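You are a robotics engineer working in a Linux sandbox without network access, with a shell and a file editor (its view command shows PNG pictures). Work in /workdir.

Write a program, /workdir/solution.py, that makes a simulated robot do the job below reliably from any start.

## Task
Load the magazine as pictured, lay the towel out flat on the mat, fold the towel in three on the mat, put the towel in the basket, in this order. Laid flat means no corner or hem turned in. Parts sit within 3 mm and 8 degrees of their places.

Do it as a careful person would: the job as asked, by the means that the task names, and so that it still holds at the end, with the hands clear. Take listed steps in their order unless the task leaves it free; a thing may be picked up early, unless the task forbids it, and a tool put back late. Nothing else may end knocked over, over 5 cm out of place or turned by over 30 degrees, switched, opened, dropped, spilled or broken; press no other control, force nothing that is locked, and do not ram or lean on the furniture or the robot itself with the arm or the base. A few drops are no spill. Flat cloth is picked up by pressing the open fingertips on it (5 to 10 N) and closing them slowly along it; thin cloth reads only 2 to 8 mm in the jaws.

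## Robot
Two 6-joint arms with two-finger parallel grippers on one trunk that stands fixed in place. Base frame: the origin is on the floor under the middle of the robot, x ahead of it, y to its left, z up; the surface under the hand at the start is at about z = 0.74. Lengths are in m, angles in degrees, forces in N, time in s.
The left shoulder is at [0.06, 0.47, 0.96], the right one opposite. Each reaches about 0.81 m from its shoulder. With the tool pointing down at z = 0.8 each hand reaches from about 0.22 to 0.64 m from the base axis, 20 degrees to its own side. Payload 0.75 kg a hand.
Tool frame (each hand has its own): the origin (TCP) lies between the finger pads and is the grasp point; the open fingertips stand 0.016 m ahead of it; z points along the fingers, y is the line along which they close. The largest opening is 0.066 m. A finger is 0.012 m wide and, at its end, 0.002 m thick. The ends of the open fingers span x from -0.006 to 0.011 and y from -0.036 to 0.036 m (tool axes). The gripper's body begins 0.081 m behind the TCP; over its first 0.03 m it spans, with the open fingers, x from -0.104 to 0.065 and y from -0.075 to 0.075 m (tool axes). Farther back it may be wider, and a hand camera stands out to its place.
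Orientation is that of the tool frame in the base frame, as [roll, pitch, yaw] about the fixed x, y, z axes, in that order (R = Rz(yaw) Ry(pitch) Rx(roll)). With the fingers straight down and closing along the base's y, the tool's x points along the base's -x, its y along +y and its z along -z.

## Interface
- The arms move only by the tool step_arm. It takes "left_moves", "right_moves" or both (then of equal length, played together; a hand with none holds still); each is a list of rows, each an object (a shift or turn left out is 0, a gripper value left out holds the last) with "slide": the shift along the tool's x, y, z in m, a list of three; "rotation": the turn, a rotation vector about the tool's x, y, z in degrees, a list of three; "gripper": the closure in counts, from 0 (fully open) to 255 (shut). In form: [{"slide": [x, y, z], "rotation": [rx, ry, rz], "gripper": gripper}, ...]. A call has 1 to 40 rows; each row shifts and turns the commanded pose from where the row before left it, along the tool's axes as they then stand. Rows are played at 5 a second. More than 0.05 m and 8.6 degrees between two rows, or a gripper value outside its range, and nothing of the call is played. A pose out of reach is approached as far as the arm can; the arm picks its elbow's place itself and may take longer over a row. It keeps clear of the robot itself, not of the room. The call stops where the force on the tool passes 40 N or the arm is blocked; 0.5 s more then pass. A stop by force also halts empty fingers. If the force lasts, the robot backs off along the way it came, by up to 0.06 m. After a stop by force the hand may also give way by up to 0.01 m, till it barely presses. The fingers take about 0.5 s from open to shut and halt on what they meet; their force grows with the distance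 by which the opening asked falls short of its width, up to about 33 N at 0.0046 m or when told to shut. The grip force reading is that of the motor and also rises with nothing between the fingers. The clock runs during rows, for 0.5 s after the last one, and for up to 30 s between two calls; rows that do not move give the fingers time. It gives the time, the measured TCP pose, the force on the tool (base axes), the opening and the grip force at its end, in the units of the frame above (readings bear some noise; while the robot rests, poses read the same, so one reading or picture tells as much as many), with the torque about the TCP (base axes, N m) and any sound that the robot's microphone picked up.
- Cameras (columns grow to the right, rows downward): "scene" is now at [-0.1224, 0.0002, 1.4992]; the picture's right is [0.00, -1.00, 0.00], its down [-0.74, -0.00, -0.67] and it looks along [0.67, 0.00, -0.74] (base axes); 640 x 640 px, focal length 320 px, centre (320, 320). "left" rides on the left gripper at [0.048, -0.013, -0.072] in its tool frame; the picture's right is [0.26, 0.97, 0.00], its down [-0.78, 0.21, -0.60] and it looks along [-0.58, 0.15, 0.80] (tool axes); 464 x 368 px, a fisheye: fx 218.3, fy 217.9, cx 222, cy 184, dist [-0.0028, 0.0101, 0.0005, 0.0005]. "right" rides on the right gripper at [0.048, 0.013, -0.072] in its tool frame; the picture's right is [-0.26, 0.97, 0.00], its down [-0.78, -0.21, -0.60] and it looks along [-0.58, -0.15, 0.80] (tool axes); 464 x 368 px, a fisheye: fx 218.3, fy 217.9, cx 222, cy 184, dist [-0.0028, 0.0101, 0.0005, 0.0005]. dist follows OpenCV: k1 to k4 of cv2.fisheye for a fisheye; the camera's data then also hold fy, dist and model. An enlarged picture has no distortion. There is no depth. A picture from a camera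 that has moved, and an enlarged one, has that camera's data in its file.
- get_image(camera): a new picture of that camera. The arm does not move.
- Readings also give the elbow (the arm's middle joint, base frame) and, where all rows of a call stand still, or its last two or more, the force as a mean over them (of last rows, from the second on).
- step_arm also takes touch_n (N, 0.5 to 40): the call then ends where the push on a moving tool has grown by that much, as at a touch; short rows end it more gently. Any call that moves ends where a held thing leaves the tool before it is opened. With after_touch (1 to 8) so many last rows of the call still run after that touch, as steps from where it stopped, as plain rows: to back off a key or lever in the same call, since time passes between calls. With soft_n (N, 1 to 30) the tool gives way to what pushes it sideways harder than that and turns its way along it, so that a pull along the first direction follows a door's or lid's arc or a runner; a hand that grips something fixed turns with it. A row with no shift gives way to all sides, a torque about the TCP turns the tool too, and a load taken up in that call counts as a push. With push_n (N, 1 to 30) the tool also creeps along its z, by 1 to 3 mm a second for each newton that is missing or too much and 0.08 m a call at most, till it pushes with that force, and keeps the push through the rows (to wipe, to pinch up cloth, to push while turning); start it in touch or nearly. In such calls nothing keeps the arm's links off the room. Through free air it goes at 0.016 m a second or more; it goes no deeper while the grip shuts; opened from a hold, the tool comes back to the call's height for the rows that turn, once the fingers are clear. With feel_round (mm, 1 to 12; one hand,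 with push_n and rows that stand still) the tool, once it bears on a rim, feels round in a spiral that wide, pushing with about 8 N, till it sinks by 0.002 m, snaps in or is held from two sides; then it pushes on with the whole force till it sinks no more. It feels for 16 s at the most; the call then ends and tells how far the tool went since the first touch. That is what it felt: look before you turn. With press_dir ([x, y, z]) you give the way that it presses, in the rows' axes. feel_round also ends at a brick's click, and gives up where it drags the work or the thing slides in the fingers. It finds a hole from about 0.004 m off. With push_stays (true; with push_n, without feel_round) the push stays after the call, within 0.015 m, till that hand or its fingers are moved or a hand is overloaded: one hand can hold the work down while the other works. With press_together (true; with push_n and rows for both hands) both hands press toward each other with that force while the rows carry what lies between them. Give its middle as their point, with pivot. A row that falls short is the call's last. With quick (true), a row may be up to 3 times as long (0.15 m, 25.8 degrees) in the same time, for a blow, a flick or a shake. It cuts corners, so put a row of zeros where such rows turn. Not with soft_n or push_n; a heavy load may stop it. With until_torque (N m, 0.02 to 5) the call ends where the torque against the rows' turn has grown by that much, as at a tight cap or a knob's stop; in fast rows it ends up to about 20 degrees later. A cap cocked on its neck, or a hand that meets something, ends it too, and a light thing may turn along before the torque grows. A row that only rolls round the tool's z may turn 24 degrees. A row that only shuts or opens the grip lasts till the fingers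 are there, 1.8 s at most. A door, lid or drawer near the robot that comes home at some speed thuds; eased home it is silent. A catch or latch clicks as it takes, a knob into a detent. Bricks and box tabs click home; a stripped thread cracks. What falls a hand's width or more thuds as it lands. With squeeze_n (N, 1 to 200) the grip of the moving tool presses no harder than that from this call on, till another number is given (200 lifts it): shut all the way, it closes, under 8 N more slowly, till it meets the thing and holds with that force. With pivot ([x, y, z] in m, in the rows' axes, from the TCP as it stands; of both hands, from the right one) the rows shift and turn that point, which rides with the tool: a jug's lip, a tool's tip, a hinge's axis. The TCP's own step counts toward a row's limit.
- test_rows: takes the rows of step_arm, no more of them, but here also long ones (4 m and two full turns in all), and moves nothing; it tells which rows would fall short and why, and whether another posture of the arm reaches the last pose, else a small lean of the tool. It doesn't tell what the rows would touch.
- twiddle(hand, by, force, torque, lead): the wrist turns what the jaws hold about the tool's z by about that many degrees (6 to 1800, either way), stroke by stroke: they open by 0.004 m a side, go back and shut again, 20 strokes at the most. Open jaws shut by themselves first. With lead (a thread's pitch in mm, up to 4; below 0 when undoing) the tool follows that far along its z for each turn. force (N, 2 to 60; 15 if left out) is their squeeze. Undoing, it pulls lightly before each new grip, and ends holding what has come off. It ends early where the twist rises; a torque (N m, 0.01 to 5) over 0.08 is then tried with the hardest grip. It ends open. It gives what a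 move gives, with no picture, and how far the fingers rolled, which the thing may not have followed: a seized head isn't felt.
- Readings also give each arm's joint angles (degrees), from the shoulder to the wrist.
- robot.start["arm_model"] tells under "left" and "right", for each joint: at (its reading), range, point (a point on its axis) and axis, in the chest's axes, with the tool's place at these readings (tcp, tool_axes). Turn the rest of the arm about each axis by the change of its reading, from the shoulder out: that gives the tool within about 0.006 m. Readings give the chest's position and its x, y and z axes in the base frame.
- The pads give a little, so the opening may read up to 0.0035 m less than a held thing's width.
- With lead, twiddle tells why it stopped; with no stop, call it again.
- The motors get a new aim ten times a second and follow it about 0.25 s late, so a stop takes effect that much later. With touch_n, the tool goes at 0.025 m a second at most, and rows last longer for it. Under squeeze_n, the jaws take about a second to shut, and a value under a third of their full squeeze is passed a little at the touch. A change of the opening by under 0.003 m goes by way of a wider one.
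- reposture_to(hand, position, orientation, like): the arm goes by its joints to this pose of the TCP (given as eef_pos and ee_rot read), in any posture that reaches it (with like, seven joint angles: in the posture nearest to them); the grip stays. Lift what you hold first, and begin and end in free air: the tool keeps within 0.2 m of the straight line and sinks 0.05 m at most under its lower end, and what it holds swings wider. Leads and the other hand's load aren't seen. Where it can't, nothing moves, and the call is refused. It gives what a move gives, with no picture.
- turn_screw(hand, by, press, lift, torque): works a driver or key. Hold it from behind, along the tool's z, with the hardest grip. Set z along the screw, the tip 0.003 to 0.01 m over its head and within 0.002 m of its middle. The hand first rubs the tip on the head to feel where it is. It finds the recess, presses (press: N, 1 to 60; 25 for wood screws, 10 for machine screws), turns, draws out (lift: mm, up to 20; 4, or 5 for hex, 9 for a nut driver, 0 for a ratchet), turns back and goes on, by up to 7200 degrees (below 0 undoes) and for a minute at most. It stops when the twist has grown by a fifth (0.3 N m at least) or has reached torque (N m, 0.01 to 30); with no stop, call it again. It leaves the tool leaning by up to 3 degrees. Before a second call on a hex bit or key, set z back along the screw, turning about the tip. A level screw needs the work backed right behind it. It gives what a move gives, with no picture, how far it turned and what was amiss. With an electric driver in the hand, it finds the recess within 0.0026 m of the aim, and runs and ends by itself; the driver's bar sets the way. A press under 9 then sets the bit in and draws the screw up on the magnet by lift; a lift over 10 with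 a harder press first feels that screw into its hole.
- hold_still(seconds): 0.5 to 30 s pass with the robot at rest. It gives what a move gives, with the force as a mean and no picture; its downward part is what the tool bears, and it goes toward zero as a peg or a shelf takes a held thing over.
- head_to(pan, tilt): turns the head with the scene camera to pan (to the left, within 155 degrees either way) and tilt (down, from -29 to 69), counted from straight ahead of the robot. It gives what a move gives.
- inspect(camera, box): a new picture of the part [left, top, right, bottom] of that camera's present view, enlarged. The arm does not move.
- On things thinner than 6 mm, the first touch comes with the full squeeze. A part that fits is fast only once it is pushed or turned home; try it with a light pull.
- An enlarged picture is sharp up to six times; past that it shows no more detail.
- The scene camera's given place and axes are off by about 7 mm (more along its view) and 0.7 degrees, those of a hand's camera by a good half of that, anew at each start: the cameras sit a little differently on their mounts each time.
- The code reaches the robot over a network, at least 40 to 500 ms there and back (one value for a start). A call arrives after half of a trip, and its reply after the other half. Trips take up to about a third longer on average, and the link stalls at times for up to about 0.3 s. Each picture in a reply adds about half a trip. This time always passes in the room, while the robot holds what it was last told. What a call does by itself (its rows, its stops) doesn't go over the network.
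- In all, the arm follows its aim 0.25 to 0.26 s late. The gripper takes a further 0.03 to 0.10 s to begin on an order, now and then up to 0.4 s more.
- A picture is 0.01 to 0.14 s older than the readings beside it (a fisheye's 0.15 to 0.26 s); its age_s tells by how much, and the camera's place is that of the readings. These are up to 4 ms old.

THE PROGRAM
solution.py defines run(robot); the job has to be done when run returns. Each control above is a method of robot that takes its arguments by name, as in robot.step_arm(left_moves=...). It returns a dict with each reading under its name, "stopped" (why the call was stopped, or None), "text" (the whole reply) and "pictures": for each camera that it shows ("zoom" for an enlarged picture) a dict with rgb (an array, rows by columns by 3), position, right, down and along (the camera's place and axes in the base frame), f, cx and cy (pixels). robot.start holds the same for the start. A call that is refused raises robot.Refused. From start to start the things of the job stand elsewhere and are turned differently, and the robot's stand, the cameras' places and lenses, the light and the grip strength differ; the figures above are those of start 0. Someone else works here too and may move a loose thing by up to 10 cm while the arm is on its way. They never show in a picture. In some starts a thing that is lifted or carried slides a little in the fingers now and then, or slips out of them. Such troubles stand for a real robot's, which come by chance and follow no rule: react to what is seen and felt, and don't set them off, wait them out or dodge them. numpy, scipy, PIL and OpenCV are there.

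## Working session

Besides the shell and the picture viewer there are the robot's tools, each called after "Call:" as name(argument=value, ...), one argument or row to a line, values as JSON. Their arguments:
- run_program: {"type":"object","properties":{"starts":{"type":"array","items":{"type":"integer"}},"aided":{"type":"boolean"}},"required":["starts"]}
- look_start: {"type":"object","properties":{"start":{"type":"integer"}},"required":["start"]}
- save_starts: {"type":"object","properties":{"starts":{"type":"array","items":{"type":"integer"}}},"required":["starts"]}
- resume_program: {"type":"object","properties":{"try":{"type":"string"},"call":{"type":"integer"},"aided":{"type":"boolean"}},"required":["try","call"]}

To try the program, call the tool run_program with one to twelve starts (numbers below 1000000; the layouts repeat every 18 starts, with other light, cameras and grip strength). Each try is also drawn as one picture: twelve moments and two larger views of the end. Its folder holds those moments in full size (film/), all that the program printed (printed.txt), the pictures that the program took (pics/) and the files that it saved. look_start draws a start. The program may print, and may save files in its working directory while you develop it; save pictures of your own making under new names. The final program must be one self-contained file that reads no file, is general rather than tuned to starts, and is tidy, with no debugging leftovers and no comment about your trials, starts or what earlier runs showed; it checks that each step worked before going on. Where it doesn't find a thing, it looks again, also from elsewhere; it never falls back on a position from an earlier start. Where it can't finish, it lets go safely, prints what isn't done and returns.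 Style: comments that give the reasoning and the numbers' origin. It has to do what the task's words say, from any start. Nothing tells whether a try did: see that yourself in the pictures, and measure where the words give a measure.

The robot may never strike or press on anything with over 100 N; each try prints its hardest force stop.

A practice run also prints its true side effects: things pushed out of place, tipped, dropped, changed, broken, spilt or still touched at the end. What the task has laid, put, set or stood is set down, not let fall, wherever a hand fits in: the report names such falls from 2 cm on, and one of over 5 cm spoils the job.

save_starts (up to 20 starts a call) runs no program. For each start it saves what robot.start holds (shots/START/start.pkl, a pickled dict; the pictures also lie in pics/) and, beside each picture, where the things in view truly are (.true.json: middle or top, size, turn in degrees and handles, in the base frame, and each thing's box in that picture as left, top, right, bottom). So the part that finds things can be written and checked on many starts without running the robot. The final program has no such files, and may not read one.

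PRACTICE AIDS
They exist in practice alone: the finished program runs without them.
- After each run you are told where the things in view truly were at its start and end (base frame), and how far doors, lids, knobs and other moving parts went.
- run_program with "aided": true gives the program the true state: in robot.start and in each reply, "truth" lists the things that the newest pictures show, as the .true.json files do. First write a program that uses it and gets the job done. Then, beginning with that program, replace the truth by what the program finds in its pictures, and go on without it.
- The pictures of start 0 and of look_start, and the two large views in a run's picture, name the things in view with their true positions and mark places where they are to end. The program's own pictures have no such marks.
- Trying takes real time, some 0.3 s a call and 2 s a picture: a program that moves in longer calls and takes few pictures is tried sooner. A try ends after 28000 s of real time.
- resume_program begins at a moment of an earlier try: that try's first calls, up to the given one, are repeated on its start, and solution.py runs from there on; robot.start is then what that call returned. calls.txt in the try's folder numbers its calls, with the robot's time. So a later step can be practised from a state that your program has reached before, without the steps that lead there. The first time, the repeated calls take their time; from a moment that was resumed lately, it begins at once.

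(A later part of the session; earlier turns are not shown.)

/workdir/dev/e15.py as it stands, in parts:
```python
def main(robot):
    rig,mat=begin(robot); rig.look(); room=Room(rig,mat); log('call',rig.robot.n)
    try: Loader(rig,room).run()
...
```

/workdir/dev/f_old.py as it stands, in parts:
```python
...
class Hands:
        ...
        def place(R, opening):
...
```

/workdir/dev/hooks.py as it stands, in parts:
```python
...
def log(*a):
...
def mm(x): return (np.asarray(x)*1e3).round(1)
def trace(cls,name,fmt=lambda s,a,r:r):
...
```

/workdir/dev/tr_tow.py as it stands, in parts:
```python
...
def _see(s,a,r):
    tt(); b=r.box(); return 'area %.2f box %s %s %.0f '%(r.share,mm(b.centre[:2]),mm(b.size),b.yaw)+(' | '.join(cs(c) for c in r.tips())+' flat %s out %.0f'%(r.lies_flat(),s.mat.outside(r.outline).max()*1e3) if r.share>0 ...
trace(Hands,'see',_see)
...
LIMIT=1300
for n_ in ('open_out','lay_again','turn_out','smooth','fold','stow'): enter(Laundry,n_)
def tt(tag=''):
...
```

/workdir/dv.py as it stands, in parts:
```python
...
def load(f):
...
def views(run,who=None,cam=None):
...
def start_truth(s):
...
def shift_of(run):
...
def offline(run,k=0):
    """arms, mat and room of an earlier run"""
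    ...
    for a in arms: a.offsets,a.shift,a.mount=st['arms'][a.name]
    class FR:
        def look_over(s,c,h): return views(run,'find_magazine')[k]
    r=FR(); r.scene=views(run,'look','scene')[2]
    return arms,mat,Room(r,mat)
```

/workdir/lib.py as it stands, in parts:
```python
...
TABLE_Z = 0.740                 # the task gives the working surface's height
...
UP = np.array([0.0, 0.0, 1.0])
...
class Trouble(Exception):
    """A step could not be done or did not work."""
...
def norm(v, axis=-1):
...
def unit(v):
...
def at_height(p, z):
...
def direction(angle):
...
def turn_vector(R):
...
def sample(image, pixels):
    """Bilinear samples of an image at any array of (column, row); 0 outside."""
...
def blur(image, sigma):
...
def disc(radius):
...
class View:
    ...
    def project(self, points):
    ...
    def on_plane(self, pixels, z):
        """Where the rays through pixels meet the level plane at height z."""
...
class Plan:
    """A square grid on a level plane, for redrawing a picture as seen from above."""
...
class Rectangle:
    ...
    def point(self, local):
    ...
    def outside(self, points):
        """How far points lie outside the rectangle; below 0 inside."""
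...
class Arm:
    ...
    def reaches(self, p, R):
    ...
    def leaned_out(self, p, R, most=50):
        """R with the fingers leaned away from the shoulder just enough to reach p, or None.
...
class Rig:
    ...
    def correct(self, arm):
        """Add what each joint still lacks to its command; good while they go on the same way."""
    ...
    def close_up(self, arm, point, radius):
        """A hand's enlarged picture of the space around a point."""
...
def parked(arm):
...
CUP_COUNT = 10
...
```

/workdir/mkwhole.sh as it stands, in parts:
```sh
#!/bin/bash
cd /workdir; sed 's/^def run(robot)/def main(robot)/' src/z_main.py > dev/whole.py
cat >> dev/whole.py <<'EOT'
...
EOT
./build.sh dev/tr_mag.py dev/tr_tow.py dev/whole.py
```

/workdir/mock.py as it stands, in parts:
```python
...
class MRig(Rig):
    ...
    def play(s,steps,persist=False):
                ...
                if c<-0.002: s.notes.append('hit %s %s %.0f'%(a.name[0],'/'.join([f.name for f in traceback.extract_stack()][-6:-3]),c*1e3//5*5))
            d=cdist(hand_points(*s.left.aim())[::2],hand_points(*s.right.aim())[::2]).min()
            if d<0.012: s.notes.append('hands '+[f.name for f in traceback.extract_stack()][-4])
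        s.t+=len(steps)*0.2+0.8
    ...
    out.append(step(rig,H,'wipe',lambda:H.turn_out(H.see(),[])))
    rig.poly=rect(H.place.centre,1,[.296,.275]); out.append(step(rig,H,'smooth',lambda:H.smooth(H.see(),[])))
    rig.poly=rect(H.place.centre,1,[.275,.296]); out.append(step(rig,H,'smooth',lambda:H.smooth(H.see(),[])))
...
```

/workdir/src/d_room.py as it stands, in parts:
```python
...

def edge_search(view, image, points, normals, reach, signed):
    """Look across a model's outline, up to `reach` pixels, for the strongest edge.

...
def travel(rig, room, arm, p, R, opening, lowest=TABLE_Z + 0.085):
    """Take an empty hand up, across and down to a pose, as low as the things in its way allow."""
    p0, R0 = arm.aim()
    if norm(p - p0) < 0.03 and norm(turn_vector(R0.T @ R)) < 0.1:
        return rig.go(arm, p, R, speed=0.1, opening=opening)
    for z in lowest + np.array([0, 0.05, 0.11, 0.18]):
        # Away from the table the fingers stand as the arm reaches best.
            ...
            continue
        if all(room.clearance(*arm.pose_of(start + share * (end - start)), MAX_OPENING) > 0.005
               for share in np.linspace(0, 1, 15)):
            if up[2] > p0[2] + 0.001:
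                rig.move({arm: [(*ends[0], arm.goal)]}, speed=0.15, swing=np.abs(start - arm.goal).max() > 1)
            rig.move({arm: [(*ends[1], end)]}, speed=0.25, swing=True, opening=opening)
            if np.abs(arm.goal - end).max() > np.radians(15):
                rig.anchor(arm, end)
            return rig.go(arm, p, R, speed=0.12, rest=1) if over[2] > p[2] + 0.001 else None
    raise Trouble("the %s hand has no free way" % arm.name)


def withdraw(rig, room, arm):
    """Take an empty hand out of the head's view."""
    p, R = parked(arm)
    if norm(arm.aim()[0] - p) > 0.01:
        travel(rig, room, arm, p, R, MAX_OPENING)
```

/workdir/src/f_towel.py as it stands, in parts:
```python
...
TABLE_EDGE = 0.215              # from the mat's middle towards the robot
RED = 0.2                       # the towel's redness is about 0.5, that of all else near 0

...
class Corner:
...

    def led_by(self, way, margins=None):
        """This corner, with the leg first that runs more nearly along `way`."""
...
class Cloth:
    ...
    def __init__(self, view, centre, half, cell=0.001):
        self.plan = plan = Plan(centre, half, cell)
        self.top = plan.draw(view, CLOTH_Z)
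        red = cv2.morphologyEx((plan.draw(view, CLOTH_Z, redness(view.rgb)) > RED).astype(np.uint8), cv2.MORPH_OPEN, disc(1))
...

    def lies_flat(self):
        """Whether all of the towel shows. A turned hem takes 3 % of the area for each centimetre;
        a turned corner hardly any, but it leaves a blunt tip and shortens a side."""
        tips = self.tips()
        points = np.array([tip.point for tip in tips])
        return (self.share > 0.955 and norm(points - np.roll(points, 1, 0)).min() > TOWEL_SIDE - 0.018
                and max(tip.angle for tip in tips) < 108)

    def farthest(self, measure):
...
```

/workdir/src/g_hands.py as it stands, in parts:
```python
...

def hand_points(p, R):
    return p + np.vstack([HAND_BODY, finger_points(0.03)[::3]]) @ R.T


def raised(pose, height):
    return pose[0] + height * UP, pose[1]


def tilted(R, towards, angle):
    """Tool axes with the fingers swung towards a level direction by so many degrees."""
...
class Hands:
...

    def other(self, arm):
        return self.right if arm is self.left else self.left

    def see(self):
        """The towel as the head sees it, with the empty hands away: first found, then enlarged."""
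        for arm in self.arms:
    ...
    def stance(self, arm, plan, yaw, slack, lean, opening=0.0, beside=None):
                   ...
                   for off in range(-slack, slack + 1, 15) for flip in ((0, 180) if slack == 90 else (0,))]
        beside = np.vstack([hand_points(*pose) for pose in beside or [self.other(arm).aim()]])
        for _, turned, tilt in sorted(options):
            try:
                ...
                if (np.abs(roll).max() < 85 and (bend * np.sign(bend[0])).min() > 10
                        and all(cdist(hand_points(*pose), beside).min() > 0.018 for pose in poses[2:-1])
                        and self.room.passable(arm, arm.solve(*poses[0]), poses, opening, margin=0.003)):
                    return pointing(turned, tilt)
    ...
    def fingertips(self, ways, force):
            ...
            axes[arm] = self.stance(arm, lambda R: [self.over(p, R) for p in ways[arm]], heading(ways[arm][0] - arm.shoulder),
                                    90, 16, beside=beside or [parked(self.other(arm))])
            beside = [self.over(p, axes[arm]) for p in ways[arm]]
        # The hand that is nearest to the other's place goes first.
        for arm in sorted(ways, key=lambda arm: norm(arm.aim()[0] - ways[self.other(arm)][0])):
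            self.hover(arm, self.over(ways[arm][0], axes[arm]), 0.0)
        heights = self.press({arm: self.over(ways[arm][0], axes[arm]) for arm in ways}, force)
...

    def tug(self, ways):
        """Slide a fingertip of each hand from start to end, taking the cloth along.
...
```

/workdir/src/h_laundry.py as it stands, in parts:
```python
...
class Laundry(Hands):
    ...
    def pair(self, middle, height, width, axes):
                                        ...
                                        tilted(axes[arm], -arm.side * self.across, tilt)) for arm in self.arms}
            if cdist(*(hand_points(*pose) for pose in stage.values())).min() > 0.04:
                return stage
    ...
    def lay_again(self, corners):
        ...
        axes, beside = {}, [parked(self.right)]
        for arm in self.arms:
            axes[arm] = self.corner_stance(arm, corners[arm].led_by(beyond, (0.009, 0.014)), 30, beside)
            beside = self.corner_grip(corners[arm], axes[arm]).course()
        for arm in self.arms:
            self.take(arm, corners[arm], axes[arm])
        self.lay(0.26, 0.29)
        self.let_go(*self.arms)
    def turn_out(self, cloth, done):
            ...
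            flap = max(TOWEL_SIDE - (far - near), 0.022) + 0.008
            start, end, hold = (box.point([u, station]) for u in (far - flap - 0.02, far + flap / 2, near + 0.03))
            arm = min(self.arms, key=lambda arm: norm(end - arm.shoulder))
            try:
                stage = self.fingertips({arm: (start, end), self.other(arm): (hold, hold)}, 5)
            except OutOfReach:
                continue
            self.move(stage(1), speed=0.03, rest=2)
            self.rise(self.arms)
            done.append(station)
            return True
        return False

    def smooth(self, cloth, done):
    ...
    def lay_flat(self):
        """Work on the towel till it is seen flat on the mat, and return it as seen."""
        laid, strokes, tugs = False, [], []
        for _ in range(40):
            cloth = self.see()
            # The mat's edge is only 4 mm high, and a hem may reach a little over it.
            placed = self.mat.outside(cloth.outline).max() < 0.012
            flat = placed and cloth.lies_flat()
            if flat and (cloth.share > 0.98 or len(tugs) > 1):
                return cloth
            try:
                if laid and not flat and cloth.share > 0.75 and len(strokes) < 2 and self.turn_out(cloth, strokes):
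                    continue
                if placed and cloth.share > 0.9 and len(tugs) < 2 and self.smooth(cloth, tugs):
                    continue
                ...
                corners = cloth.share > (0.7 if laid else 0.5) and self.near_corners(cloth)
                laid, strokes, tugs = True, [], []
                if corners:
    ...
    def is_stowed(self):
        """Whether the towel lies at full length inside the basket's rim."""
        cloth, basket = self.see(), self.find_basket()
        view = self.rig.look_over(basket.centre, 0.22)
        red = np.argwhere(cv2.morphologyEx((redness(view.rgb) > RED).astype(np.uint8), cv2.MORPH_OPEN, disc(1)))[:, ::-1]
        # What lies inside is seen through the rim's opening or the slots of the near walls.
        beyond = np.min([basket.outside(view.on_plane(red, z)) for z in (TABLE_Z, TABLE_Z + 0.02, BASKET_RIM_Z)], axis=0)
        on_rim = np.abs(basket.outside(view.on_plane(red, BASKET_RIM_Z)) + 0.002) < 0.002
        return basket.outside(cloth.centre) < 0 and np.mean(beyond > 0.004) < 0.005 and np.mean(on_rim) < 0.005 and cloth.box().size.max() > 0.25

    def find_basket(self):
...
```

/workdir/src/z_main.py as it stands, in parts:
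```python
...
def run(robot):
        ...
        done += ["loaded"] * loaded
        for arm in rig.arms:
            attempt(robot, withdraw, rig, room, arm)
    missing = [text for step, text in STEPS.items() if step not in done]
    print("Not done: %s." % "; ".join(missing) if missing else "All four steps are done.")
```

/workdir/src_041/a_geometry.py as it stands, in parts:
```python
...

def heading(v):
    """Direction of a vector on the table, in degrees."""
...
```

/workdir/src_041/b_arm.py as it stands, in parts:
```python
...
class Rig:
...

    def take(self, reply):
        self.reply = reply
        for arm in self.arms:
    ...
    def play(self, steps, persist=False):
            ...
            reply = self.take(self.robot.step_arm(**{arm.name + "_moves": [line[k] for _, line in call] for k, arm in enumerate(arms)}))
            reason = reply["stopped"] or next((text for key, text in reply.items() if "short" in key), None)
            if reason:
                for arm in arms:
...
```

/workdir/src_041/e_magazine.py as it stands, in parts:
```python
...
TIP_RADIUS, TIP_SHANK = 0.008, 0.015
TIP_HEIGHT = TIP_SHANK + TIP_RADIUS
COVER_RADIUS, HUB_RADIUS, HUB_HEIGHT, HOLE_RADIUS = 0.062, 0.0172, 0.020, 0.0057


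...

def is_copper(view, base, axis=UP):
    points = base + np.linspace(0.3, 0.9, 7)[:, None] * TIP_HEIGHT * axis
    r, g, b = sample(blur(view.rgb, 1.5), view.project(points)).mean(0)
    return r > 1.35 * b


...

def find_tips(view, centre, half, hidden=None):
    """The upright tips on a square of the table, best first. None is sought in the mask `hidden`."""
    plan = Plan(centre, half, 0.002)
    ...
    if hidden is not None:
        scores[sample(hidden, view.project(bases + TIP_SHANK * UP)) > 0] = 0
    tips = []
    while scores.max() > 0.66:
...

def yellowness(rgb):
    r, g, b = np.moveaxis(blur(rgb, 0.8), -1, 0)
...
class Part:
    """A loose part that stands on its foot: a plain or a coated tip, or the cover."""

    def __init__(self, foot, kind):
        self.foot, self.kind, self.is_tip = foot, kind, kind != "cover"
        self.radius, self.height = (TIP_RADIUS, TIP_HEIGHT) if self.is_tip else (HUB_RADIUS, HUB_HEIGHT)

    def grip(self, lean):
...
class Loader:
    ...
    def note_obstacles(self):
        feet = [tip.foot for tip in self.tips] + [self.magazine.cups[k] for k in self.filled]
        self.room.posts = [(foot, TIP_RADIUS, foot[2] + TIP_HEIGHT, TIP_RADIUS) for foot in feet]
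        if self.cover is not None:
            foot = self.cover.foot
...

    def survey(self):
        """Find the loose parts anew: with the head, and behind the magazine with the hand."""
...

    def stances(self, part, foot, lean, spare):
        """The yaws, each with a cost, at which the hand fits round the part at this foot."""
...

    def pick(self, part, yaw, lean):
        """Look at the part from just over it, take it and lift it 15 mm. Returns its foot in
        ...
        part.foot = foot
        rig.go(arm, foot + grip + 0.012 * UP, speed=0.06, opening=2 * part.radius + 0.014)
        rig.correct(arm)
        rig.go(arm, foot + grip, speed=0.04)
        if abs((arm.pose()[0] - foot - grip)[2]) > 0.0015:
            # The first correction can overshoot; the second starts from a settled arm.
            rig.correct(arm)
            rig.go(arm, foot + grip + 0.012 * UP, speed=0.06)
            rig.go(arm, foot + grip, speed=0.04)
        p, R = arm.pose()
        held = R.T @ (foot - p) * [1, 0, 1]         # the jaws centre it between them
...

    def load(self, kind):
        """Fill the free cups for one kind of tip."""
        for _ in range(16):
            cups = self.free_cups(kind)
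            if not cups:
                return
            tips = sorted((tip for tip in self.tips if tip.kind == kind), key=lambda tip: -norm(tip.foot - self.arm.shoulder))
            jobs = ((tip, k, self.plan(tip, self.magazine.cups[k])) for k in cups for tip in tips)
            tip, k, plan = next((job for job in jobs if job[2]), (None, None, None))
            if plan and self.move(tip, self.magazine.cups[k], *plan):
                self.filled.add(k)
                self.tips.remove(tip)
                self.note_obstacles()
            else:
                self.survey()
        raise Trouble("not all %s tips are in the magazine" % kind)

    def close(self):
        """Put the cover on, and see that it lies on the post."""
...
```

```bash
cd /workdir && cp -r src src_047 && python3 - <<'EOF'
def sub(f,*pairs):
    s=open('src/'+f).read()
    for a,b in zip(pairs[::2],pairs[1::2]):
        assert s.count(a)==1,(f,a,s.count(a)); s=s.replace(a,b)
    open('src/'+f,'w').write(s)
sub('b_arm.py','''            reason = reply["stopped"] or next((text for key, text in reply.items() if "short" in key), None)
''','''            reason = reply["stopped"] or next((text for key, text in reply.items() if re.search("short|out of reach", key)), None)
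''','''    def take(self, reply):
        self.reply = reply''','''    def other(self, arm):
        return self.right if arm is self.left else self.left

    def take(self, reply):
        self.reply = reply''')
sub('d_room.py','''def edge_search(view''','''def arm_shape(arm, joints):
    """Balls (x, y, z, radius) on an arm's hand and forearm. The forearm's radius is half the
    distance at which test_rows has two of them meet."""
    p, R = arm.pose_of(joints)
    hand = p + np.vstack([HAND_BODY, finger_points(0.03)[::3]]) @ R.T
    return np.vstack([np.insert(hand, 3, 0, axis=1), np.insert(np.linspace(*arm.chain(joints)[3][2:4], 15), 3, 0.046, axis=1)])


def apart(shape, other):
    return (cdist(shape[:, :3], other[:, :3]) - shape[:, 3:] - other[:, 3]).min()


def edge_search(view''',
'''    p0, R0 = arm.aim()
    if norm(p - p0) < 0.03 and norm(turn_vector(R0.T @ R)) < 0.1:
        return rig.go(arm, p, R, speed=0.1, opening=opening)
''','''    def go(pose, **options):
        reason = rig.move({arm: [pose]}, persist=True, **options)
        if reason:
            raise Trouble("a move was cut short (%s)" % reason)

    (p0, R0), other = arm.aim(), arm_shape(rig.other(arm), rig.other(arm).goal)
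    if norm(p - p0) < 0.03 and norm(turn_vector(R0.T @ R)) < 0.1:
        return go((p, R), speed=0.1, opening=opening)
''','''        if all(room.clearance(*arm.pose_of(start + share * (end - start)), MAX_OPENING) > 0.005
               for share in np.linspace(0, 1, 15)):
            if up[2] > p0[2] + 0.001:
                rig.move({arm: [(*ends[0], arm.goal)]}, speed=0.15, swing=np.abs(start - arm.goal).max() > 1)
            rig.move({arm: [(*ends[1], end)]}, speed=0.25, swing=True, opening=opening)
            if np.abs(arm.goal - end).max() > np.radians(15):
                rig.anchor(arm, end)
            return rig.go(arm, p, R, speed=0.12, rest=1) if over[2] > p[2] + 0.001 else None
''','''        if all(room.clearance(*arm.pose_of(joints), MAX_OPENING) > 0.005 and apart(arm_shape(arm, joints), other) > 0.012
               for joints in np.linspace(start, end, 20)[1:]):
            if up[2] > p0[2] + 0.001:
                go((*ends[0], arm.goal), speed=0.15, swing=np.abs(start - arm.goal).max() > 1)
            go((*ends[1], end), speed=0.25, swing=True, opening=opening)
            if np.abs(arm.goal - end).max() > np.radians(15):
                rig.anchor(arm, end)
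            return go((p, R), speed=0.12, rest=1) if over[2] > p[2] + 0.001 else None
''','''def withdraw(rig, room, arm):
    """Take an empty hand out of the head's view."""
    p, R = parked(arm)
    if norm(arm.aim()[0] - p) > 0.01:
        travel(rig, room, arm, p, R, MAX_OPENING)''','''def withdraw(rig, room, *arms):
    """Take empty hands out of the head's view. The farther one goes first, as the other swings out past it."""
    for arm in sorted(arms, key=lambda arm: -arm.aim()[0][0]):
        if norm(arm.aim()[0] - parked(arm)[0]) > 0.01:
            travel(rig, room, arm, *parked(arm), MAX_OPENING)''')
sub('g_hands.py','''def hand_points(p, R):
    return p + np.vstack([HAND_BODY, finger_points(0.03)[::3]]) @ R.T


''','','''    def other(self, arm):
        return self.right if arm is self.left else self.left

''','','''        for arm in self.arms:
            if arm not in self.grips:
                withdraw(self.rig, self.room, arm)
        rough''','''        withdraw(self.rig, self.room, *(arm for arm in self.arms if arm not in self.grips))
        rough''','''        beside = np.vstack([hand_points(*pose) for pose in beside or [self.other(arm).aim()]])
''','''        other = self.rig.other(arm)
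        beside = np.vstack([arm_shape(other, joints) for joints in ([other.solve(*pose) for pose in beside] if beside else [other.goal])])
''','''                        and all(cdist(hand_points(*pose), beside).min() > 0.018 for pose in poses[2:-1])
''','''                        and all(apart(arm_shape(arm, arm.solve(*pose)), beside) > 0.018 for pose in poses)
''','''        for arm in self.arms:
            if arm not in held:
                self.rig.grip(arm, 0.03, 2)
                withdraw(self.rig, self.room, arm)
        for arm in held:
''','''        for arm in self.arms:
            if arm not in held:
                self.rig.grip(arm, 0.03, 2)
        withdraw(self.rig, self.room, *(arm for arm in self.arms if arm not in held))
        for arm in held:
''','''                                    90, 16, beside=beside or [parked(self.other(arm))])
            beside = [self.over(p, axes[arm]) for p in ways[arm]]
        # The hand that is nearest to the other's place goes first.
        for arm in sorted(ways, key=lambda arm: norm(arm.aim()[0] - ways[self.other(arm)][0])):
''','''                                    90, 16, beside=beside)
            beside = [self.over(p, axes[arm], gap) for p, gap in zip(ways[arm], (0.05, 0))]
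        # The hands swing in from the far side, so the one that goes nearest comes first.
        for arm in sorted(ways, key=lambda arm: ways[arm][0][0]):
''','''    def tug(self, ways):''','''    def stroke(self, start, end, hold):
        """Slide a fingertip over the cloth, while one of the other hand holds the cloth in place."""
        arm = min(self.arms, key=lambda arm: norm(end - arm.shoulder))
        stage = self.fingertips({arm: (start, end), self.rig.other(arm): (hold, hold)}, 5)
        self.move(stage(1), speed=0.03, rest=2)
        self.rise(self.arms)

    def tug(self, ways):''')
sub('f_towel.py','''    def led_by(self''','''    def apex(self):
        """Where the two hems would meet, by their course from 25 to 80 mm off the tip."""
        middles = [side[25:80, :2].mean(0) for side in self.sides]
        ways = [np.linalg.svd(side[25:80, :2] - middle, full_matrices=False)[2][0] for side, middle in zip(self.sides, middles)]
        along = np.linalg.lstsq(np.transpose(ways), middles[1] - middles[0], rcond=None)[0][0]
        return at_height(middles[0] + along * ways[0], CLOTH_Z)

    def led_by(self''','''    def lies_flat(self):
        """Whether all of the towel shows. A turned hem takes 3 % of the area for each centimetre;
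        a turned corner hardly any, but it leaves a blunt tip and shortens a side."""
        tips = self.tips()
        points = np.array([tip.point for tip in tips])
        return (self.share > 0.955 and norm(points - np.roll(points, 1, 0)).min() > TOWEL_SIDE - 0.018
                and max(tip.angle for tip in tips) < 108)
''','''    def apexes(self):
        """Where the four corners belong, and how far the cloth stays short of each."""
        points = np.array([tip.apex() for tip in self.tips()])
        return points, cdist(points, self.outline).min(1)

    def lies_flat(self):
        """Whether all of the towel shows. A turned hem takes 3 % of the area for each centimetre;
        a turned corner hardly any, but it leaves a blunt tip."""
        points, short = self.apexes()
        return self.share > 0.955 and norm(points - np.roll(points, 1, 0)).min() > TOWEL_SIDE - 0.018 and short.max() < BLUNT
''','''RED = 0.2 ''','''BLUNT = 0.008                   # ripples and parallax take up to this much off a corner that lies flat
RED = 0.2 ''','''        self.plan = plan = Plan(centre, half, cell)
''','''        self.view, self.plan = view, Plan(centre, half, cell)
        plan = self.plan
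''')
sub('h_laundry.py','''            if cdist(*(hand_points(*pose) for pose in stage.values())).min() > 0.04:''','''            if apart(*(arm_shape(arm, arm.solve(*pose)) for arm, pose in stage.items())) > 0.04:''',
'''            start, end, hold = (box.point([u, station]) for u in (far - flap - 0.02, far + flap / 2, near + 0.03))
            arm = min(self.arms, key=lambda arm: norm(end - arm.shoulder))
            try:
                stage = self.fingertips({arm: (start, end), self.other(arm): (hold, hold)}, 5)
            except OutOfReach:
                continue
            self.move(stage(1), speed=0.03, rest=2)
            self.rise(self.arms)
            done.append(station)
            return True
        return False
''','''            try:
                self.stroke(*(box.point([u, station]) for u in (far - flap - 0.02, far + flap / 2, near + 0.03)))
            except OutOfReach:
                continue
            done.append(station)
            return True
        return False

    def iron(self, cloth, done):
        """Stroke out a corner that has kept a curl from the pinch, unless its number is among
        those `done`. Returns whether there was one."""
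        points, short = cloth.apexes()
        for k in np.argsort(-short):
            if BLUNT <= short[k] < 0.035 and k not in done:
                done.append(k)
                outward = unit(points[k] - cloth.centre)
                try:
                    self.stroke(points[k] - (short[k] + 0.045) * outward, points[k] - 0.006 * outward, cloth.centre - 0.04 * outward)
                except OutOfReach:
                    continue
                return True
        return False
''','''        laid, strokes, tugs = False, [], []
''','''        laid, strokes, ironed, tugs = False, [], [], []
''','''len(strokes) < 2 and self.turn_out(cloth, strokes):
                    continue
                if placed and cloth.share > 0.9 and''','''len(strokes) < 3 and self.turn_out(cloth, strokes):
                    continue
                if placed and cloth.share > 0.94 and self.iron(cloth, ironed):
                    continue
                if placed and cloth.share > 0.94 and''','''                laid, strokes, tugs = True, [], []''','''                laid, strokes, ironed, tugs = True, [], [], []''',
'''        cloth, basket = self.see(), self.find_basket()
        view = self.rig.look_over(basket.centre, 0.22)
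        red = np.argwhere(cv2.morphologyEx((redness(view.rgb) > RED).astype(np.uint8), cv2.MORPH_OPEN, disc(1)))[:, ::-1]
        # What lies inside is seen through the rim's opening or the slots of the near walls.
        beyond = np.min([basket.outside(view.on_plane(red, z)) for z in (TABLE_Z, TABLE_Z + 0.02, BASKET_RIM_Z)], axis=0)
        on_rim = np.abs(basket.outside(view.on_plane(red, BASKET_RIM_Z)) + 0.002) < 0.002
        return basket.outside(cloth.centre) < 0 and np.mean(beyond > 0.004) < 0.005 and np.mean(on_rim) < 0.005 and cloth.box().size.max() > 0.25
''','''        cloth = self.see()
        # What lies inside is seen through the rim's opening; the basket's place is good to 1 cm.
        outline = cloth.view.on_plane(cloth.view.project(cloth.outline), BASKET_RIM_Z)
        return self.room.basket.outside(outline).max() < 0.012 and cloth.box().size.max() > 0.24
''')
sub('z_main.py','''        for arm in rig.arms:
            attempt(robot, withdraw, rig, room, arm)
''','''        attempt(robot, withdraw, rig, room, *rig.arms)
''')
s=open('mock.py').read()
s=s.replace("d=cdist(hand_points(*s.left.aim())[::2],hand_points(*s.right.aim())[::2]).min()","d=apart(arm_shape(s.left,s.left.goal)[::2],arm_shape(s.right,s.right.goal)[::2])").replace("if d<0.012","if d<0.008")
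s=s.replace("""    rig.poly=rect(H.place.centre,1,[.296,.275]);""","""    for done in ([0,-.06,.06,-.12,.09],[0,-.06,.06,.12,-.09]):
        rig.poly=rect(H.place.point([-0.012,0]),1,[.272,.296]); out.append(step(rig,H,'t',lambda:H.turn_out(H.see(),list(done)) or rig.notes.append('no turn %s'%done[3])))
    for c in range(4):
        P=list(rect(H.place.centre,1,[.296,.296])); P[c:c+1]=[P[c]+0.02*unit(P[c-1]-P[c]),P[c]+0.02*unit(P[(c+1)%4]-P[c])]; rig.poly=P
        out.append(step(rig,H,'i',lambda:H.iron(H.see(),[]) or rig.notes.append('no iron %d'%c)))
    rig.poly=rect(H.place.centre,1,[.296,.275]);""")
s=s.replace("H.smooth(H.see(),[])","H.smooth(H.see(),[]) or rig.notes.append('no smooth')")
open('mock.py','w').write(s)
s=open('dev/tr_tow.py').read(); s=s.replace("'turn_out',","'turn_out','iron',").replace("+' flat %s out %.0f'%(r.lies_flat(),","+' short %s flat %s out %.0f'%(mm(r.apexes()[1]).round(),r.lies_flat(),"); open('dev/tr_tow.py','w').write(s)
EOF
./mkwhole.sh; time ./mk.sh 500 | sed 's/open.*stow [0-9/]*//' 
cat > t36.py <<'EOF'
from dv import *
for run in ['047_start%d'%s for s in (19,33,29,24)]+['041_start%d'%s for s in (2,4,9,12)]:
    V=views(run); sh=shift_of(run)
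    for k,v in enumerate(V):
        if v.who[-1]=='enlarge' and 'see' in v.who and ('is_stowed' in v.who or (run[:3]=='041' and k==len(V)-1)):
            B=find_basket([u for u in V[:k] if u.who[-1]=='look' and u.cam=='scene' and 'is_stowed' not in u.who][-1 if run[:3]=='047' else 2])
            T=[t for t in v.truth if t['name']=='towel'][0]; cl=Cloth(v,np.mean(T['own_corners'],0)+sh,0.22)
            print(run,v.n,B.outside(v.on_plane(v.project(cl.outline),BASKET_RIM_Z)).max().round(3),cl.box().size,T['lies_open'])
EOF
python3 t36.py
```

```text
undefined STATE 2374
0 [ 0.52  -0.025] [0. 0.]  []
1 [ 0.42  -0.025] [0. 0.]  []
2 [ 0.47  -0.175] [-0.022  0.022]  ['no iron 0', 'no iron 3', 'no turn 0.12']
3 [ 0.47  -0.075] [0. 0.]  ['no turn 0.12']
4 [0.52  0.025] [0. 0.]  ['sing r step/<lambda>/stow']
5 [ 0.42  -0.125] [0. 0.]  ['no turn 0.12']
6 [ 0.42  -0.125] [0. 0.]  ['no turn 0.12']
7 [ 0.42  -0.025] [0. 0.]  []
8 [ 0.42  -0.125] [0. 0.]  ['no turn 0.12']
9 [ 0.47  -0.025] [0. 0.]  []
10 [ 0.42  -0.025] [0. 0.]  []
11 [ 0.42  -0.025] [0. 0.]  []
12 [ 0.57  -0.075] [-0.022  0.022]  ['no iron 0', 'no turn -0.12', 'no turn 0.12']
13 [ 0.42  -0.125] [0. 0.]  ['no turn 0.12']
14 [ 0.42  -0.125] [0. 0.]  ['no turn 0.12']
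15 [ 0.52  -0.025] [0. 0.]  []
16 [ 0.47  -0.075] [0. 0.]  ['no turn 0.12']
17 [ 0.42  -0.125] [0. 0.]  ['no turn 0.12']
047_start19 80 0.0 [0.1399 0.2857] 0.32
047_start19 125 0.002 [0.1082 0.2884] 0.33
047_start33 80 -0.001 [0.1099 0.2927] 0.35
047_start33 135 -0.001 [0.0896 0.2968] 0.34
047_start29 101 -0.003 [0.1094 0.3212] 0.36
047_start24 97 0.594 [0.133 0.323] 0.35
041_start2 47 -0.002 [0.134  0.3233] 0.46
041_start4 48 -0.001 [0.1025 0.3071] 0.34
041_start9 55 0.0 [0.1127 0.2931] 0.33
041_start12 45 -0.002 [0.1328 0.3253] 0.35
real	1m17.598s
user	2m27.525s
sys	0m4.845s
```

```bash
cd /workdir && cat > ed.py <<'EOF'
def sub(f,*pairs):
    f=f if '/' in f else 'src/'+f
    s=open(f).read()
    for a,b in zip(pairs[::2],pairs[1::2]):
        assert s.count(a)==1,(f,a,s.count(a)); s=s.replace(a,b)
    open(f,'w').write(s)
EOF
python3 - <<'EOF'
from ed import sub
sub('g_hands.py','''    def stroke(self, start, end, hold):
        """Slide a fingertip over the cloth, while one of the other hand holds the cloth in place."""
        arm = min(self.arms, key=lambda arm: norm(end - arm.shoulder))
        stage = self.fingertips({arm: (start, end), self.rig.other(arm): (hold, hold)}, 5)
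        self.move(stage(1), speed=0.03, rest=2)
        self.rise(self.arms)
''','''    def stroke(self, cloth, start, end, hold):
        """Slide a fingertip over the cloth, while one of the other hand holds the cloth in place:
        at `hold`, or as far to its own side of that as it must. Returns whether they could."""
        arms = sorted(self.arms, key=lambda arm: norm(end - arm.shoulder) - norm(hold - arm.shoulder))
        for shift in (0, 0.04, 0.08, 0.12):
            for arm in arms:
                place = hold - arm.side * shift * self.mat.axes[1]
                try:
                    if cloth.depth(place) > 0.015:
                        self.move(self.fingertips({arm: (start, end), self.rig.other(arm): (place, place)}, 5)(1), speed=0.03, rest=2)
                        self.rise(self.arms)
                        return True
                except OutOfReach:
                    withdraw(self.rig, self.room, *self.arms)
        return False
''')
sub('h_laundry.py','''            try:
                self.stroke(*(box.point([u, station]) for u in (far - flap - 0.02, far + flap / 2, near + 0.03)))
            except OutOfReach:
                continue
            done.append(station)
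            return True
''','''            if self.stroke(cloth, *(box.point([u, station]) for u in (far - flap - 0.02, far + flap / 2, near + 0.03))):
                done.append(station)
                return True
''','''                try:
                    self.stroke(points[k] - (short[k] + 0.045) * outward, points[k] - 0.006 * outward, cloth.centre - 0.04 * outward)
                except OutOfReach:
                    continue
                return True
''','''                # Where the arm's reach ends, the stroke does so early.
                if any(self.stroke(cloth, points[k] - (short[k] + 0.045) * outward, points[k] - early * outward,
                                   cloth.centre - 0.04 * outward) for early in (0.006, 0.02)):
                    return True
''','.max() < 0.012 and cloth.box()','.max() < 0.008 and cloth.box()',"the basket's place is good to 1 cm","the basket's place is good to 8 mm")
sub('e_magazine.py','''        scores[sample(hidden, view.project(bases + TIP_SHANK * UP)) > 0] = 0
''','''        scores[np.all([sample(hidden, view.project(bases + z * UP)) for z in (0, TIP_SHANK)], axis=0)] = 0
''','None is sought in the mask `hidden`.','None is sought wholly in the mask `hidden`.')
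EOF
./mkwhole.sh; cat > t37.py <<'EOF'
from dv import *
import os,sys
def contents(view,magazine):
    image=blur(view.rgb,0.8); ring=np.array([direction(a) for a in range(0,360,30)])
    disc_=np.median(sample(image,view.project(magazine.centre+0.024*ring)),axis=0)
    spots=np.vstack([0.002*ring[::3],0.0045*ring])+0.019*UP
    c=np.median(sample(image,view.project(magazine.cups[:,None]+spots)),axis=1)/disc_
    return c
F={0:[],1:[],2:[]}
for run in sorted(os.listdir('runs')):
    if run[:3] not in('014','015','047'): continue
    try: arms,mat,room=offline(run)
    except Exception as e: print(run,e); continue
    sh=shift_of(run); M=room.magazine; last=None; notes=[]
    for v in views(run,cam='scene'):
        if not v.truth or v.who[-1]!='enlarge' or not ('survey' in v.who or 'close' in v.who): continue
        S=start_truth(int(run.split('start')[1]))
        T=[(np.array(t['middle'])+sh,t['name'][0]) for t in v.truth if 'tip' in t['name']]
        key=sorted(str(t[0].round(2)) for t in T)
        if key==last: continue
        last=key; c=contents(v,M)
        if 'survey' in v.who:
            cover=find_cover(v,mat.centre+[0.02,0.42,0],0.4); found=find_tips(v,mat.centre+[0.02,0.42,0],0.34,hidden_pixels(v,room,cover))
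            loose=[t for t in T if t[0][2]<0.76]
            miss=[mm for mm in [(t[0][:2]-M.centre[:2]).round(3) for t in loose if not any(norm((f.foot-t[0])[:2])<0.008 and f.kind[0]==t[1] for f in found)]]
            extra=[(k,(f.foot-M.centre)[:2].round(3)) for k,f in enumerate(found) if not any(norm((f.foot-t[0])[:2])<0.008 for t in loose)]
            if miss or extra: notes.append((v.n,len(loose),'miss',miss,'extra',extra))
        for k in range(10):
            inside=[t[1] for t in T if norm((t[0]-M.cups[k])[:2])<0.008]
            if 'survey' in v.who or inside: F[{'p':1,'c':2}[inside[0]] if inside else 0].append([*c[k],M.blue[k],'close' in v.who and 'survey' not in v.who,M.cups[k][0]-M.centre[0]])
    print(run,notes,flush=True)
pickle.dump(F,open('cups.pkl','wb'))
EOF
time python3 t37.py | cut -c1-300
```

```text
undefined STATE 2379
014_start0 []
014_start10 []
014_start12 []
014_start17 []
014_start3 []
014_start8 []
015_start11 []
015_start12 []
015_start15 the magazine was not found
015_start3 []
015_start4 []
015_start6 the magazine was not found
047_start19 the magazine was not found
047_start21 the magazine was not found
047_start24 the magazine was not found
047_start29 the magazine was not found
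047_start33 the magazine was not foundTraceback (most recent call last):
  File "/workdir/t37.py", line 18, in <module>
    T=[(np.array(t['middle'])+sh,t['name'][0]) for t in v.truth if 'tip' in t['name']]
                 ~^^^^^^^^^^
KeyError: 'middle'

real	0m14.955s
user	0m14.434s
sys	0m0.552s
```

```bash
cd /workdir && python3 - <<'EOF'
from ed import sub
sub('./dv.py',"""    class FR:
        def look_over(s,c,h): return views(run,'find_magazine')[k]
    r=FR(); r.scene=views(run,'look','scene')[2]
""","""    Z=views(run,'find_magazine'); n0=Z[0].n
    class FR:
        def look_over(s,c,h): return Z.pop(0)
    r=FR(); r.scene=[v for v in views(run,'look','scene') if v.n<n0][-1]
""")
sub('./t37.py',"np.array(t['middle'])","np.array(t.get('middle',t.get('centre',t.get('top'))))")
EOF
python3 t37.py | cut -c1-300; python3 - <<'EOF'
import pickle,numpy as np
np.set_printoptions(precision=2,suppress=True,linewidth=150)
F=pickle.load(open('cups.pkl','rb'))
for k,n in enumerate(('empty','plain','coated')):
  A=np.array(F[k],float)
  for blue in (0,1):
   for cov in (0,1):
    B=A[(A[:,3]==blue)&(A[:,4]==cov)]
    if len(B): print(n,'blue' if blue else 'black','cover' if cov else '',len(B),'r',np.percentile(B[:,0],[0,5,50,95,100]),'r/b',np.percentile(B[:,0]/B[:,2],[0,5,50,95,100]))
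EOF
```

```text
014_start0 []
014_start10 []
014_start12 []
014_start17 []
014_start3 []
014_start8 []
015_start11 []
015_start12 []
015_start15 []
015_start3 []
015_start4 []
015_start6 []
047_start19 []
047_start21 []
047_start24 [(23, 10, 'miss', [], 'extra', [(10, array([-0.068,  0.06 ]))])]
047_start29 []
047_start33 []
047_start34 []
empty black  34 r [0.12 0.14 0.21 0.29 0.34] r/b [0.8  0.84 0.96 1.05 1.67]
empty blue  36 r [0.14 0.14 0.21 0.31 0.34] r/b [0.25 0.31 0.39 0.49 0.57]
plain black  6 r [0.4  0.41 0.49 0.56 0.58] r/b [4.68 4.71 5.2  6.08 6.22]
plain black cover 25 r [0.55 0.58 0.88 1.27 1.81] r/b [1.8  1.88 2.26 3.79 6.14]
coated blue  4 r [0.26 0.26 0.28 0.3  0.3 ] r/b [0.81 0.81 0.83 0.88 0.88]
coated blue cover 25 r [0.53 0.64 0.68 0.75 0.89] r/b [1.03 1.06 1.13 1.41 1.65]
```

```bash
cd /workdir && python3 - <<'EOF'
from ed import sub
s=open('src/e_magazine.py').read()
a=s.index('def find_tips('); b=s.index('def yellowness')
s=s[:a]+'''def find_tips(view, centre, half, hidden=None, least=0.66):
    """The upright tips on a square of the table that score at least so much, best first.
    None is sought wholly within the mask `hidden`."""
    plan = Plan(centre, half, 0.002)
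    bases = plan.grid(TABLE_Z)
    scores = tip_scores(view, bases.reshape(-1, 3)).reshape(plan.size, -1).astype(np.float32)
    if hidden is not None:
        scores[np.all([sample(hidden, view.project(bases + z * UP)) for z in (0, TIP_SHANK)], axis=0)] = 0
    tips = []
    while scores.max() > least:
        cell = cv2.minMaxLoc(scores)[3]
        tips.append(Part(plan.points(cell, TABLE_Z), tip_kind(view, plan.points(cell, TABLE_Z))))
        cv2.circle(scores, cell, 7, 0, -1)
    return tips


def fit_tip(view, near):
    """The tip, upright or fallen, whose outline fits best near a point; None if none does."""
    middles = Plan(near, 0.018, 0.0015).grid(0).reshape(-1, 3)
    best = 0.66, None
    for axis in [UP] + [direction(angle) for angle in range(0, 360, 10)]:
        bases = middles + TABLE_Z * UP + (0 if axis is UP else TIP_RADIUS * UP - TIP_HEIGHT / 2 * axis)
        scores = tip_scores(view, bases, axis)
        if scores.max() > best[0]:
            best = scores.max(), Part(bases[scores.argmax()], tip_kind(view, bases[scores.argmax()], axis), axis)
    return best[1]


def filled_cups(view, magazine):
    """The cups that hold a tip of their kind. Against the light disc, copper has 5 times as much
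    red as blue and a black cup as much; a coated tip has 0.85 times as much, a blue cup 0.4."""
    image, ring = blur(view.rgb, 0.8), np.array([direction(a) for a in range(0, 360, 30)])
    domes = magazine.cups[:, None] + np.vstack([0.002 * ring[::3], 0.0045 * ring]) + (TIP_HEIGHT - 0.004) * UP
    r, _, b = (np.median(sample(image, view.project(domes)), axis=1)
               / np.median(sample(image, view.project(magazine.centre + 0.024 * ring)), axis=0)).T
    return set(np.flatnonzero(r > np.where(magazine.blue, 0.66, 2.5) * b))


'''+s[b:]
a=s.index('    def survey(self)'); b=s.index('    def stances(')
s=s[:a]+'''    def views(self):
        """Pictures, each with the square of the table that is searched in it: the head's of the
        parts' side, the hand's from over the magazine and from the left, the head's of the mat."""
        rig, arm, mat = self.rig, self.arm, self.room.mat
        withdraw(rig, self.room, arm)
        middle = mat.centre + [0.02, 0.42, 0]
        yield rig.look_over(middle, 0.32), middle, 0.36
        for offset, yaw, target, half in (([0, 0, 0.15], 0, [0.08, 0.02, 0], 0.12), ([-0.08, 0.2, 0.2], -60, [-0.05, 0.1, 0], 0.22)):
            p, target = self.magazine.centre + offset, self.magazine.centre + target
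            travel(rig, self.room, arm, p, arm.leaned_out(p, pointing(yaw, 22)), MAX_OPENING)
            yield rig.close_up(arm, target, half + 0.04), target, half
        withdraw(rig, self.room, arm)
        yield rig.look_over(mat.centre, 0.2), mat.centre, 0.2

    def survey(self):
        """Find the loose parts anew, in as many views as it takes, and see which cups are filled."""
        plate, found = Rectangle(self.magazine.centre, self.magazine.yaw, [PLATE_SIDE] * 2), []

        def new(tip):
            return tip and plate.outside(tip.foot) > 0.004 and all(norm((tip.middle - other.middle)[:2]) > 0.014 for other in found)

        def complete():
            self.tips = [tip for kind in KINDS for tip in [tip for tip in found if tip.kind == kind][:len(self.free_cups(kind))]]
            self.note_obstacles()
            return len(self.tips) + len(self.filled) == CUP_COUNT

        for index, (view, middle, half) in enumerate(self.views()):
            if index == 0:
                cover = find_cover(view, middle, 0.4)
                self.cover = None if cover is None else Part(cover, "cover")
                self.filled = filled_cups(view, self.magazine)
            hidden = hidden_pixels(view, self.room, cover)
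            found += [tip for tip in find_tips(view, middle, half, hidden) if new(tip)]
            if not complete():
                # A fallen tip still fits an upright outline in part.
                for guess in [tip for tip in find_tips(view, middle, half, hidden, 0.35) if new(tip)][:8]:
                    found += filter(new, [fit_tip(view, guess.foot)])
            if complete():
                return

'''+s[b:]
open('src/e_magazine.py','w').write(s)
sub('e_magazine.py','''def is_copper(view, base, axis=UP):
''','''def tip_kind(view, base, axis=UP):
''','''    return r > 1.35 * b
''','''    return "plain" if r > 1.35 * b else "coated"
''','''TIP_HEIGHT = TIP_SHANK + TIP_RADIUS
''','''TIP_HEIGHT = TIP_SHANK + TIP_RADIUS
KINDS = "plain", "coated"
''','''    """A loose part that stands on its foot: a plain or a coated tip, or the cover."""

    def __init__(self, foot, kind):
        self.foot, self.kind, self.is_tip = foot, kind, kind != "cover"
        self.radius, self.height = (TIP_RADIUS, TIP_HEIGHT) if self.is_tip else (HUB_RADIUS, HUB_HEIGHT)
''','''    """A loose part: a plain or a coated tip, or the cover. Its axis points away from its foot."""

    def __init__(self, foot, kind, axis=UP):
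        self.foot, self.kind, self.axis, self.is_tip, self.fallen = foot, kind, axis, kind != "cover", axis is not UP
        self.radius, self.height = (TIP_RADIUS, TIP_HEIGHT) if self.is_tip else (HUB_RADIUS, HUB_HEIGHT)
        self.middle = foot + self.height / 2 * axis
''','''        feet = [tip.foot for tip in self.tips] + [self.magazine.cups[k] for k in self.filled]
        self.room.posts = [(foot, TIP_RADIUS, foot[2] + TIP_HEIGHT, TIP_RADIUS) for foot in feet]
''','''        feet = [tip.foot for tip in self.tips if not tip.fallen] + [self.magazine.cups[k] for k in self.filled]
        self.room.posts = [(foot, TIP_RADIUS, foot[2] + TIP_HEIGHT, TIP_RADIUS) for foot in feet]
        self.room.posts += [(tip.middle, 0.014, TABLE_Z + 2 * TIP_RADIUS, TIP_RADIUS) for tip in self.tips if tip.fallen]
''','''    def load(self, kind):
        """Fill the free cups for one kind of tip."""
        for _ in range(16):
            cups = self.free_cups(kind)
            if not cups:
                return
            tips = sorted((tip for tip in self.tips if tip.kind == kind), key=lambda tip: -norm(tip.foot - self.arm.shoulder))
            jobs = ((tip, k, self.plan(tip, self.magazine.cups[k])) for k in cups for tip in tips)
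            tip, k, plan = next((job for job in jobs if job[2]), (None, None, None))
            if plan and self.move(tip, self.magazine.cups[k], *plan):
                self.filled.add(k)
                self.tips.remove(tip)
                self.note_obstacles()
            else:
                self.survey()
        raise Trouble("not all %s tips are in the magazine" % kind)
''','''    def rightings(self, tip):
        """Ways to set a fallen tip on its foot, as the hand's poses where it takes it and lets go.
        The hand leans over the dome, and then as far the other way as its housing allows; the
        last few degrees the tip rights itself. Failing that, it is turned to lie more handily."""
        p, towards = at_height(tip.foot + 0.009 * tip.axis, TABLE_Z + 0.0065), heading(self.arm.shoulder - tip.foot)
        for first, last in ((48, -38), (-38, 48), (42, -28), (-28, 42)):
            R = pointing(heading(-np.sign(first) * tip.axis), first)
            for yaw in sorted(YAWS, key=lambda yaw: abs(wrap(yaw - yaw_of(R)))):
                change = pointing(yaw, last) @ R.T
                low = (change @ (tip.foot - p))[2] - TIP_RADIUS * norm((change @ tip.axis)[:2])
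                yield (p, R), (at_height(p, TABLE_Z + 0.001 - low), change @ R)
        for lean in (0, 16):
            for flip in (0, 180):
                yield (p, pointing(heading(tip.axis) + flip, lean)), (p + 0.001 * UP, pointing(towards + flip, lean))

    def stand_up(self, tip):
        """Look at a fallen tip from above, and set it on its foot."""
        rig, arm, middle = self.rig, self.arm, tip.middle
        over = at_height(middle, TABLE_Z + 0.05)
        travel(rig, self.room, arm, over, arm.leaned_out(over, pointing(heading(over - arm.shoulder))), 0.05)
        tip = fit_tip(rig.close_up(arm, middle, 0.045), middle)
        for first, last in self.rightings(tip) if tip and tip.fallen else ():
            poses = [raised(first, 0.035), first, raised(first, 0.035), raised(last, 0.035), last]
            if arm.reaches(*poses[0]) and self.room.passable(arm, arm.solve(*poses[0]), poses, 0.026, middle):
                travel(rig, self.room, arm, *poses[0], 0.03)
                self.descend(*first, 0.03)
                rig.grip(arm, 0.0, rest=3)
                if self.holds(tip):
                    rig.move({arm: poses[2:4]}, speed=0.08)
                    self.descend(*last, None)
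                return self.let_go(tip)

    def load_one(self, kind):
        """Put a tip into one of the free cups; True if that went as planned."""
        tips = sorted((tip for tip in self.tips if tip.kind == kind), key=lambda tip: -norm(tip.foot - self.arm.shoulder))
        jobs = ((tip, k, self.plan(tip, self.magazine.cups[k])) for k in self.free_cups(kind) for tip in tips if not tip.fallen)
        tip, k, plan = next((job for job in jobs if job[2]), (None, None, None))
        if plan and self.move(tip, self.magazine.cups[k], *plan):
            self.filled.add(k)
            self.tips.remove(tip)
            self.note_obstacles()
            return True
        fallen = [tip for tip in tips if tip.fallen]
        if fallen and not plan:
            self.stand_up(fallen[0])
        return False

    def load(self):
        """Fill the cups kind by kind, till the head sees them all filled."""
        for _ in range(12):
            self.survey()
            if len(self.filled) == CUP_COUNT:
                return
            try:
                for kind in KINDS:
                    while self.free_cups(kind) and self.load_one(kind):
                        pass
                    if self.free_cups(kind):
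                        break
            except Trouble as trouble:
                print("Trying again, as %s." % trouble)
        raise Trouble("not all tips are in the magazine")
''','''        self.survey()
        self.load("plain")
        self.load("coated")
        self.close()''','''        self.load()
        self.close()''',
'''        rig.go(arm, foot + grip + 0.012 * UP, speed=0.06, opening=2 * part.radius + 0.014)
        rig.correct(arm)
        rig.go(arm, foot + grip, speed=0.04)
        if abs((arm.pose()[0] - foot - grip)[2]) > 0.0015:
            # The first correction can overshoot; the second starts from a settled arm.
            rig.correct(arm)
            rig.go(arm, foot + grip + 0.012 * UP, speed=0.06)
            rig.go(arm, foot + grip, speed=0.04)
''','''        self.descend(foot + grip, pointing(yaw, lean), 2 * part.radius + 0.014)
''','''    def pick(self, part, yaw, lean):''','''    def descend(self, p, R, opening):
        """Come down to a pose within a millimetre or two, by correcting 12 mm over it."""
        rig, arm = self.rig, self.arm
        rig.go(arm, p + 0.012 * UP, R, speed=0.06, opening=opening)
        rig.correct(arm)
        rig.go(arm, p, speed=0.04)
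        if abs((arm.pose()[0] - p)[2]) > 0.0015:
            # The first correction can overshoot; the second starts from a settled arm.
            rig.correct(arm)
            rig.go(arm, p + 0.012 * UP, speed=0.06)
            rig.go(arm, p, speed=0.04)

    def pick(self, part, yaw, lean):''')
sub('g_hands.py','''def raised(pose, height):
    return pose[0] + height * UP, pose[1]


''','')
sub('a_geometry.py','''def heading(v):''','''def raised(pose, height):
    return pose[0] + height * UP, pose[1]


def heading(v):''')
EOF
cat > dev/tr_mag.py <<'EOF'
trace(Loader,'survey',lambda s,a,r:([t.kind[0]+'_'*t.fallen for t in s.tips],sorted(map(int,s.filled)),s.cover and s.cover.foot))
trace(Loader,'pick',lambda s,a,r:(a[0].kind,a[0].foot,int(a[1]),a[2],None if r is None else mm(r),s.arm.opening))
trace(Loader,'insert',lambda s,a,r:(r,mm(s.shifts[-1]) if s.shifts else None,mm(s.arm.pose()[0]+s.arm.pose()[1]@a[1]-a[2])))
trace(Loader,'move'); trace(Loader,'stand_up',lambda s,a,r:(a[0].foot,int(heading(a[0].axis))))
EOF
cat > dev/topple.py <<'EOF'
_mv0=Loader.move; _cnt=[0]
def _topple(s,part,goal,yaws,lean):
    _cnt[0]+=1
    if _cnt[0] not in (3,8) or lean: return _mv0(s,part,goal,yaws,lean)
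    rig,arm=s.rig,s.arm
    if s.pick(part,yaws[0],lean) is None: return False
    p=at_height(part.foot,TABLE_Z+0.04)
    if _cnt[0]==3: rig.go(arm,p,pointing(yaws[0],46),speed=0.1); rig.go(arm,p-0.018*UP,speed=0.05)
    else: rig.go(arm,p,pointing(yaws[0])@turn([0.6,0,0]),speed=0.1)
    s.let_go(part); log('TOPPLED'); return False
Loader.move=_topple
EOF
./build.sh dev/tr_mag.py dev/topple.py dev/e15.py; sed -i 's/rig,mat=begin(robot); rig.look(); room=Room(rig,mat); log/rig,mat=begin(robot); room=Room(rig,mat); log/' dev/e15.py;  ./build.sh dev/tr_mag.py dev/topple.py dev/e15.py; cat > t38.py <<'EOF'
from dv import *
import time,lib
run='047_start34'; arms,mat,room=offline(run)
class FR:
    left=arms[0]
L=Loader(FR,room); V=views(run,'survey')
for k in (0,2,len(V)-2):
    L.views=lambda:iter([(V[k],mat.centre+[0.02,0.42,0],0.36),(V[k+1],room.magazine.centre+[0.08,0.02,0],0.12)]); t=time.time(); L.survey(); print([t.kind[0]+'_'*t.fallen for t in L.tips],L.filled,time.time()-t)
t=time.time(); print(fit_tip(V[0],L.tips[0].foot).__dict__,time.time()-t)
L.tips=[];L.note_obstacles()
for xy in ([.3,.2],[.42,.1],[.45,.45],[.6,.38]):
  out=[]
  for a in range(0,360,30):
    tip=Part(np.array([*xy,TABLE_Z+0.008]),'plain',direction(a)); arm=arms[0]; r=None
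    for k,(first,last) in enumerate(L.rightings(tip)):
        poses = [raised(first, 0.035), first, raised(first, 0.035), raised(last, 0.035), last]
        if arm.reaches(*poses[0]) and room.passable(arm, arm.solve(*poses[0]), poses, 0.026, tip.middle): r=k; break
    out.append(r)
  print(xy,out)
EOF
python3 t38.py
```

```text
undefined STATE 2468
undefined STATE 2468
['p', 'p', 'p', 'p', 'p', 'c', 'c', 'c', 'c', 'c'] set() 1.1830956935882568
['p', 'p', 'p', 'p', 'c', 'c', 'c', 'c', 'c'] {np.int64(0)} 0.9221818447113037
['c'] {np.int64(0), np.int64(1), np.int64(2), np.int64(3), np.int64(4), np.int64(6), np.int64(7), np.int64(8), np.int64(9)} 1.1637840270996094
{'foot': array([0.4388, 0.2677, 0.748 ]), 'kind': 'coated', 'axis': array([0.866, 0.5  , 0.   ]), 'is_tip': True, 'fallen': True, 'radius': 0.008, 'height': 0.023, 'middle': array([0.4487, 0.2734, 0.748 ])} 0.18158316612243652
[0.3, 0.2] [2, 2, 0, 17, 69, 69, 69, 69, 17, 0, 18, 4]
[0.42, 0.1] [69, 51, 69, 3, 20, 25, 12, 7, 21, 69, 69, 69]
[0.45, 0.45] [None, None, None, None, None, 19, 0, 26, 0, 0, 0, None]
[0.6, 0.38] [69, 69, 69, 7, 11, 20, 21, 7, 69, 69, 69, 69]
```

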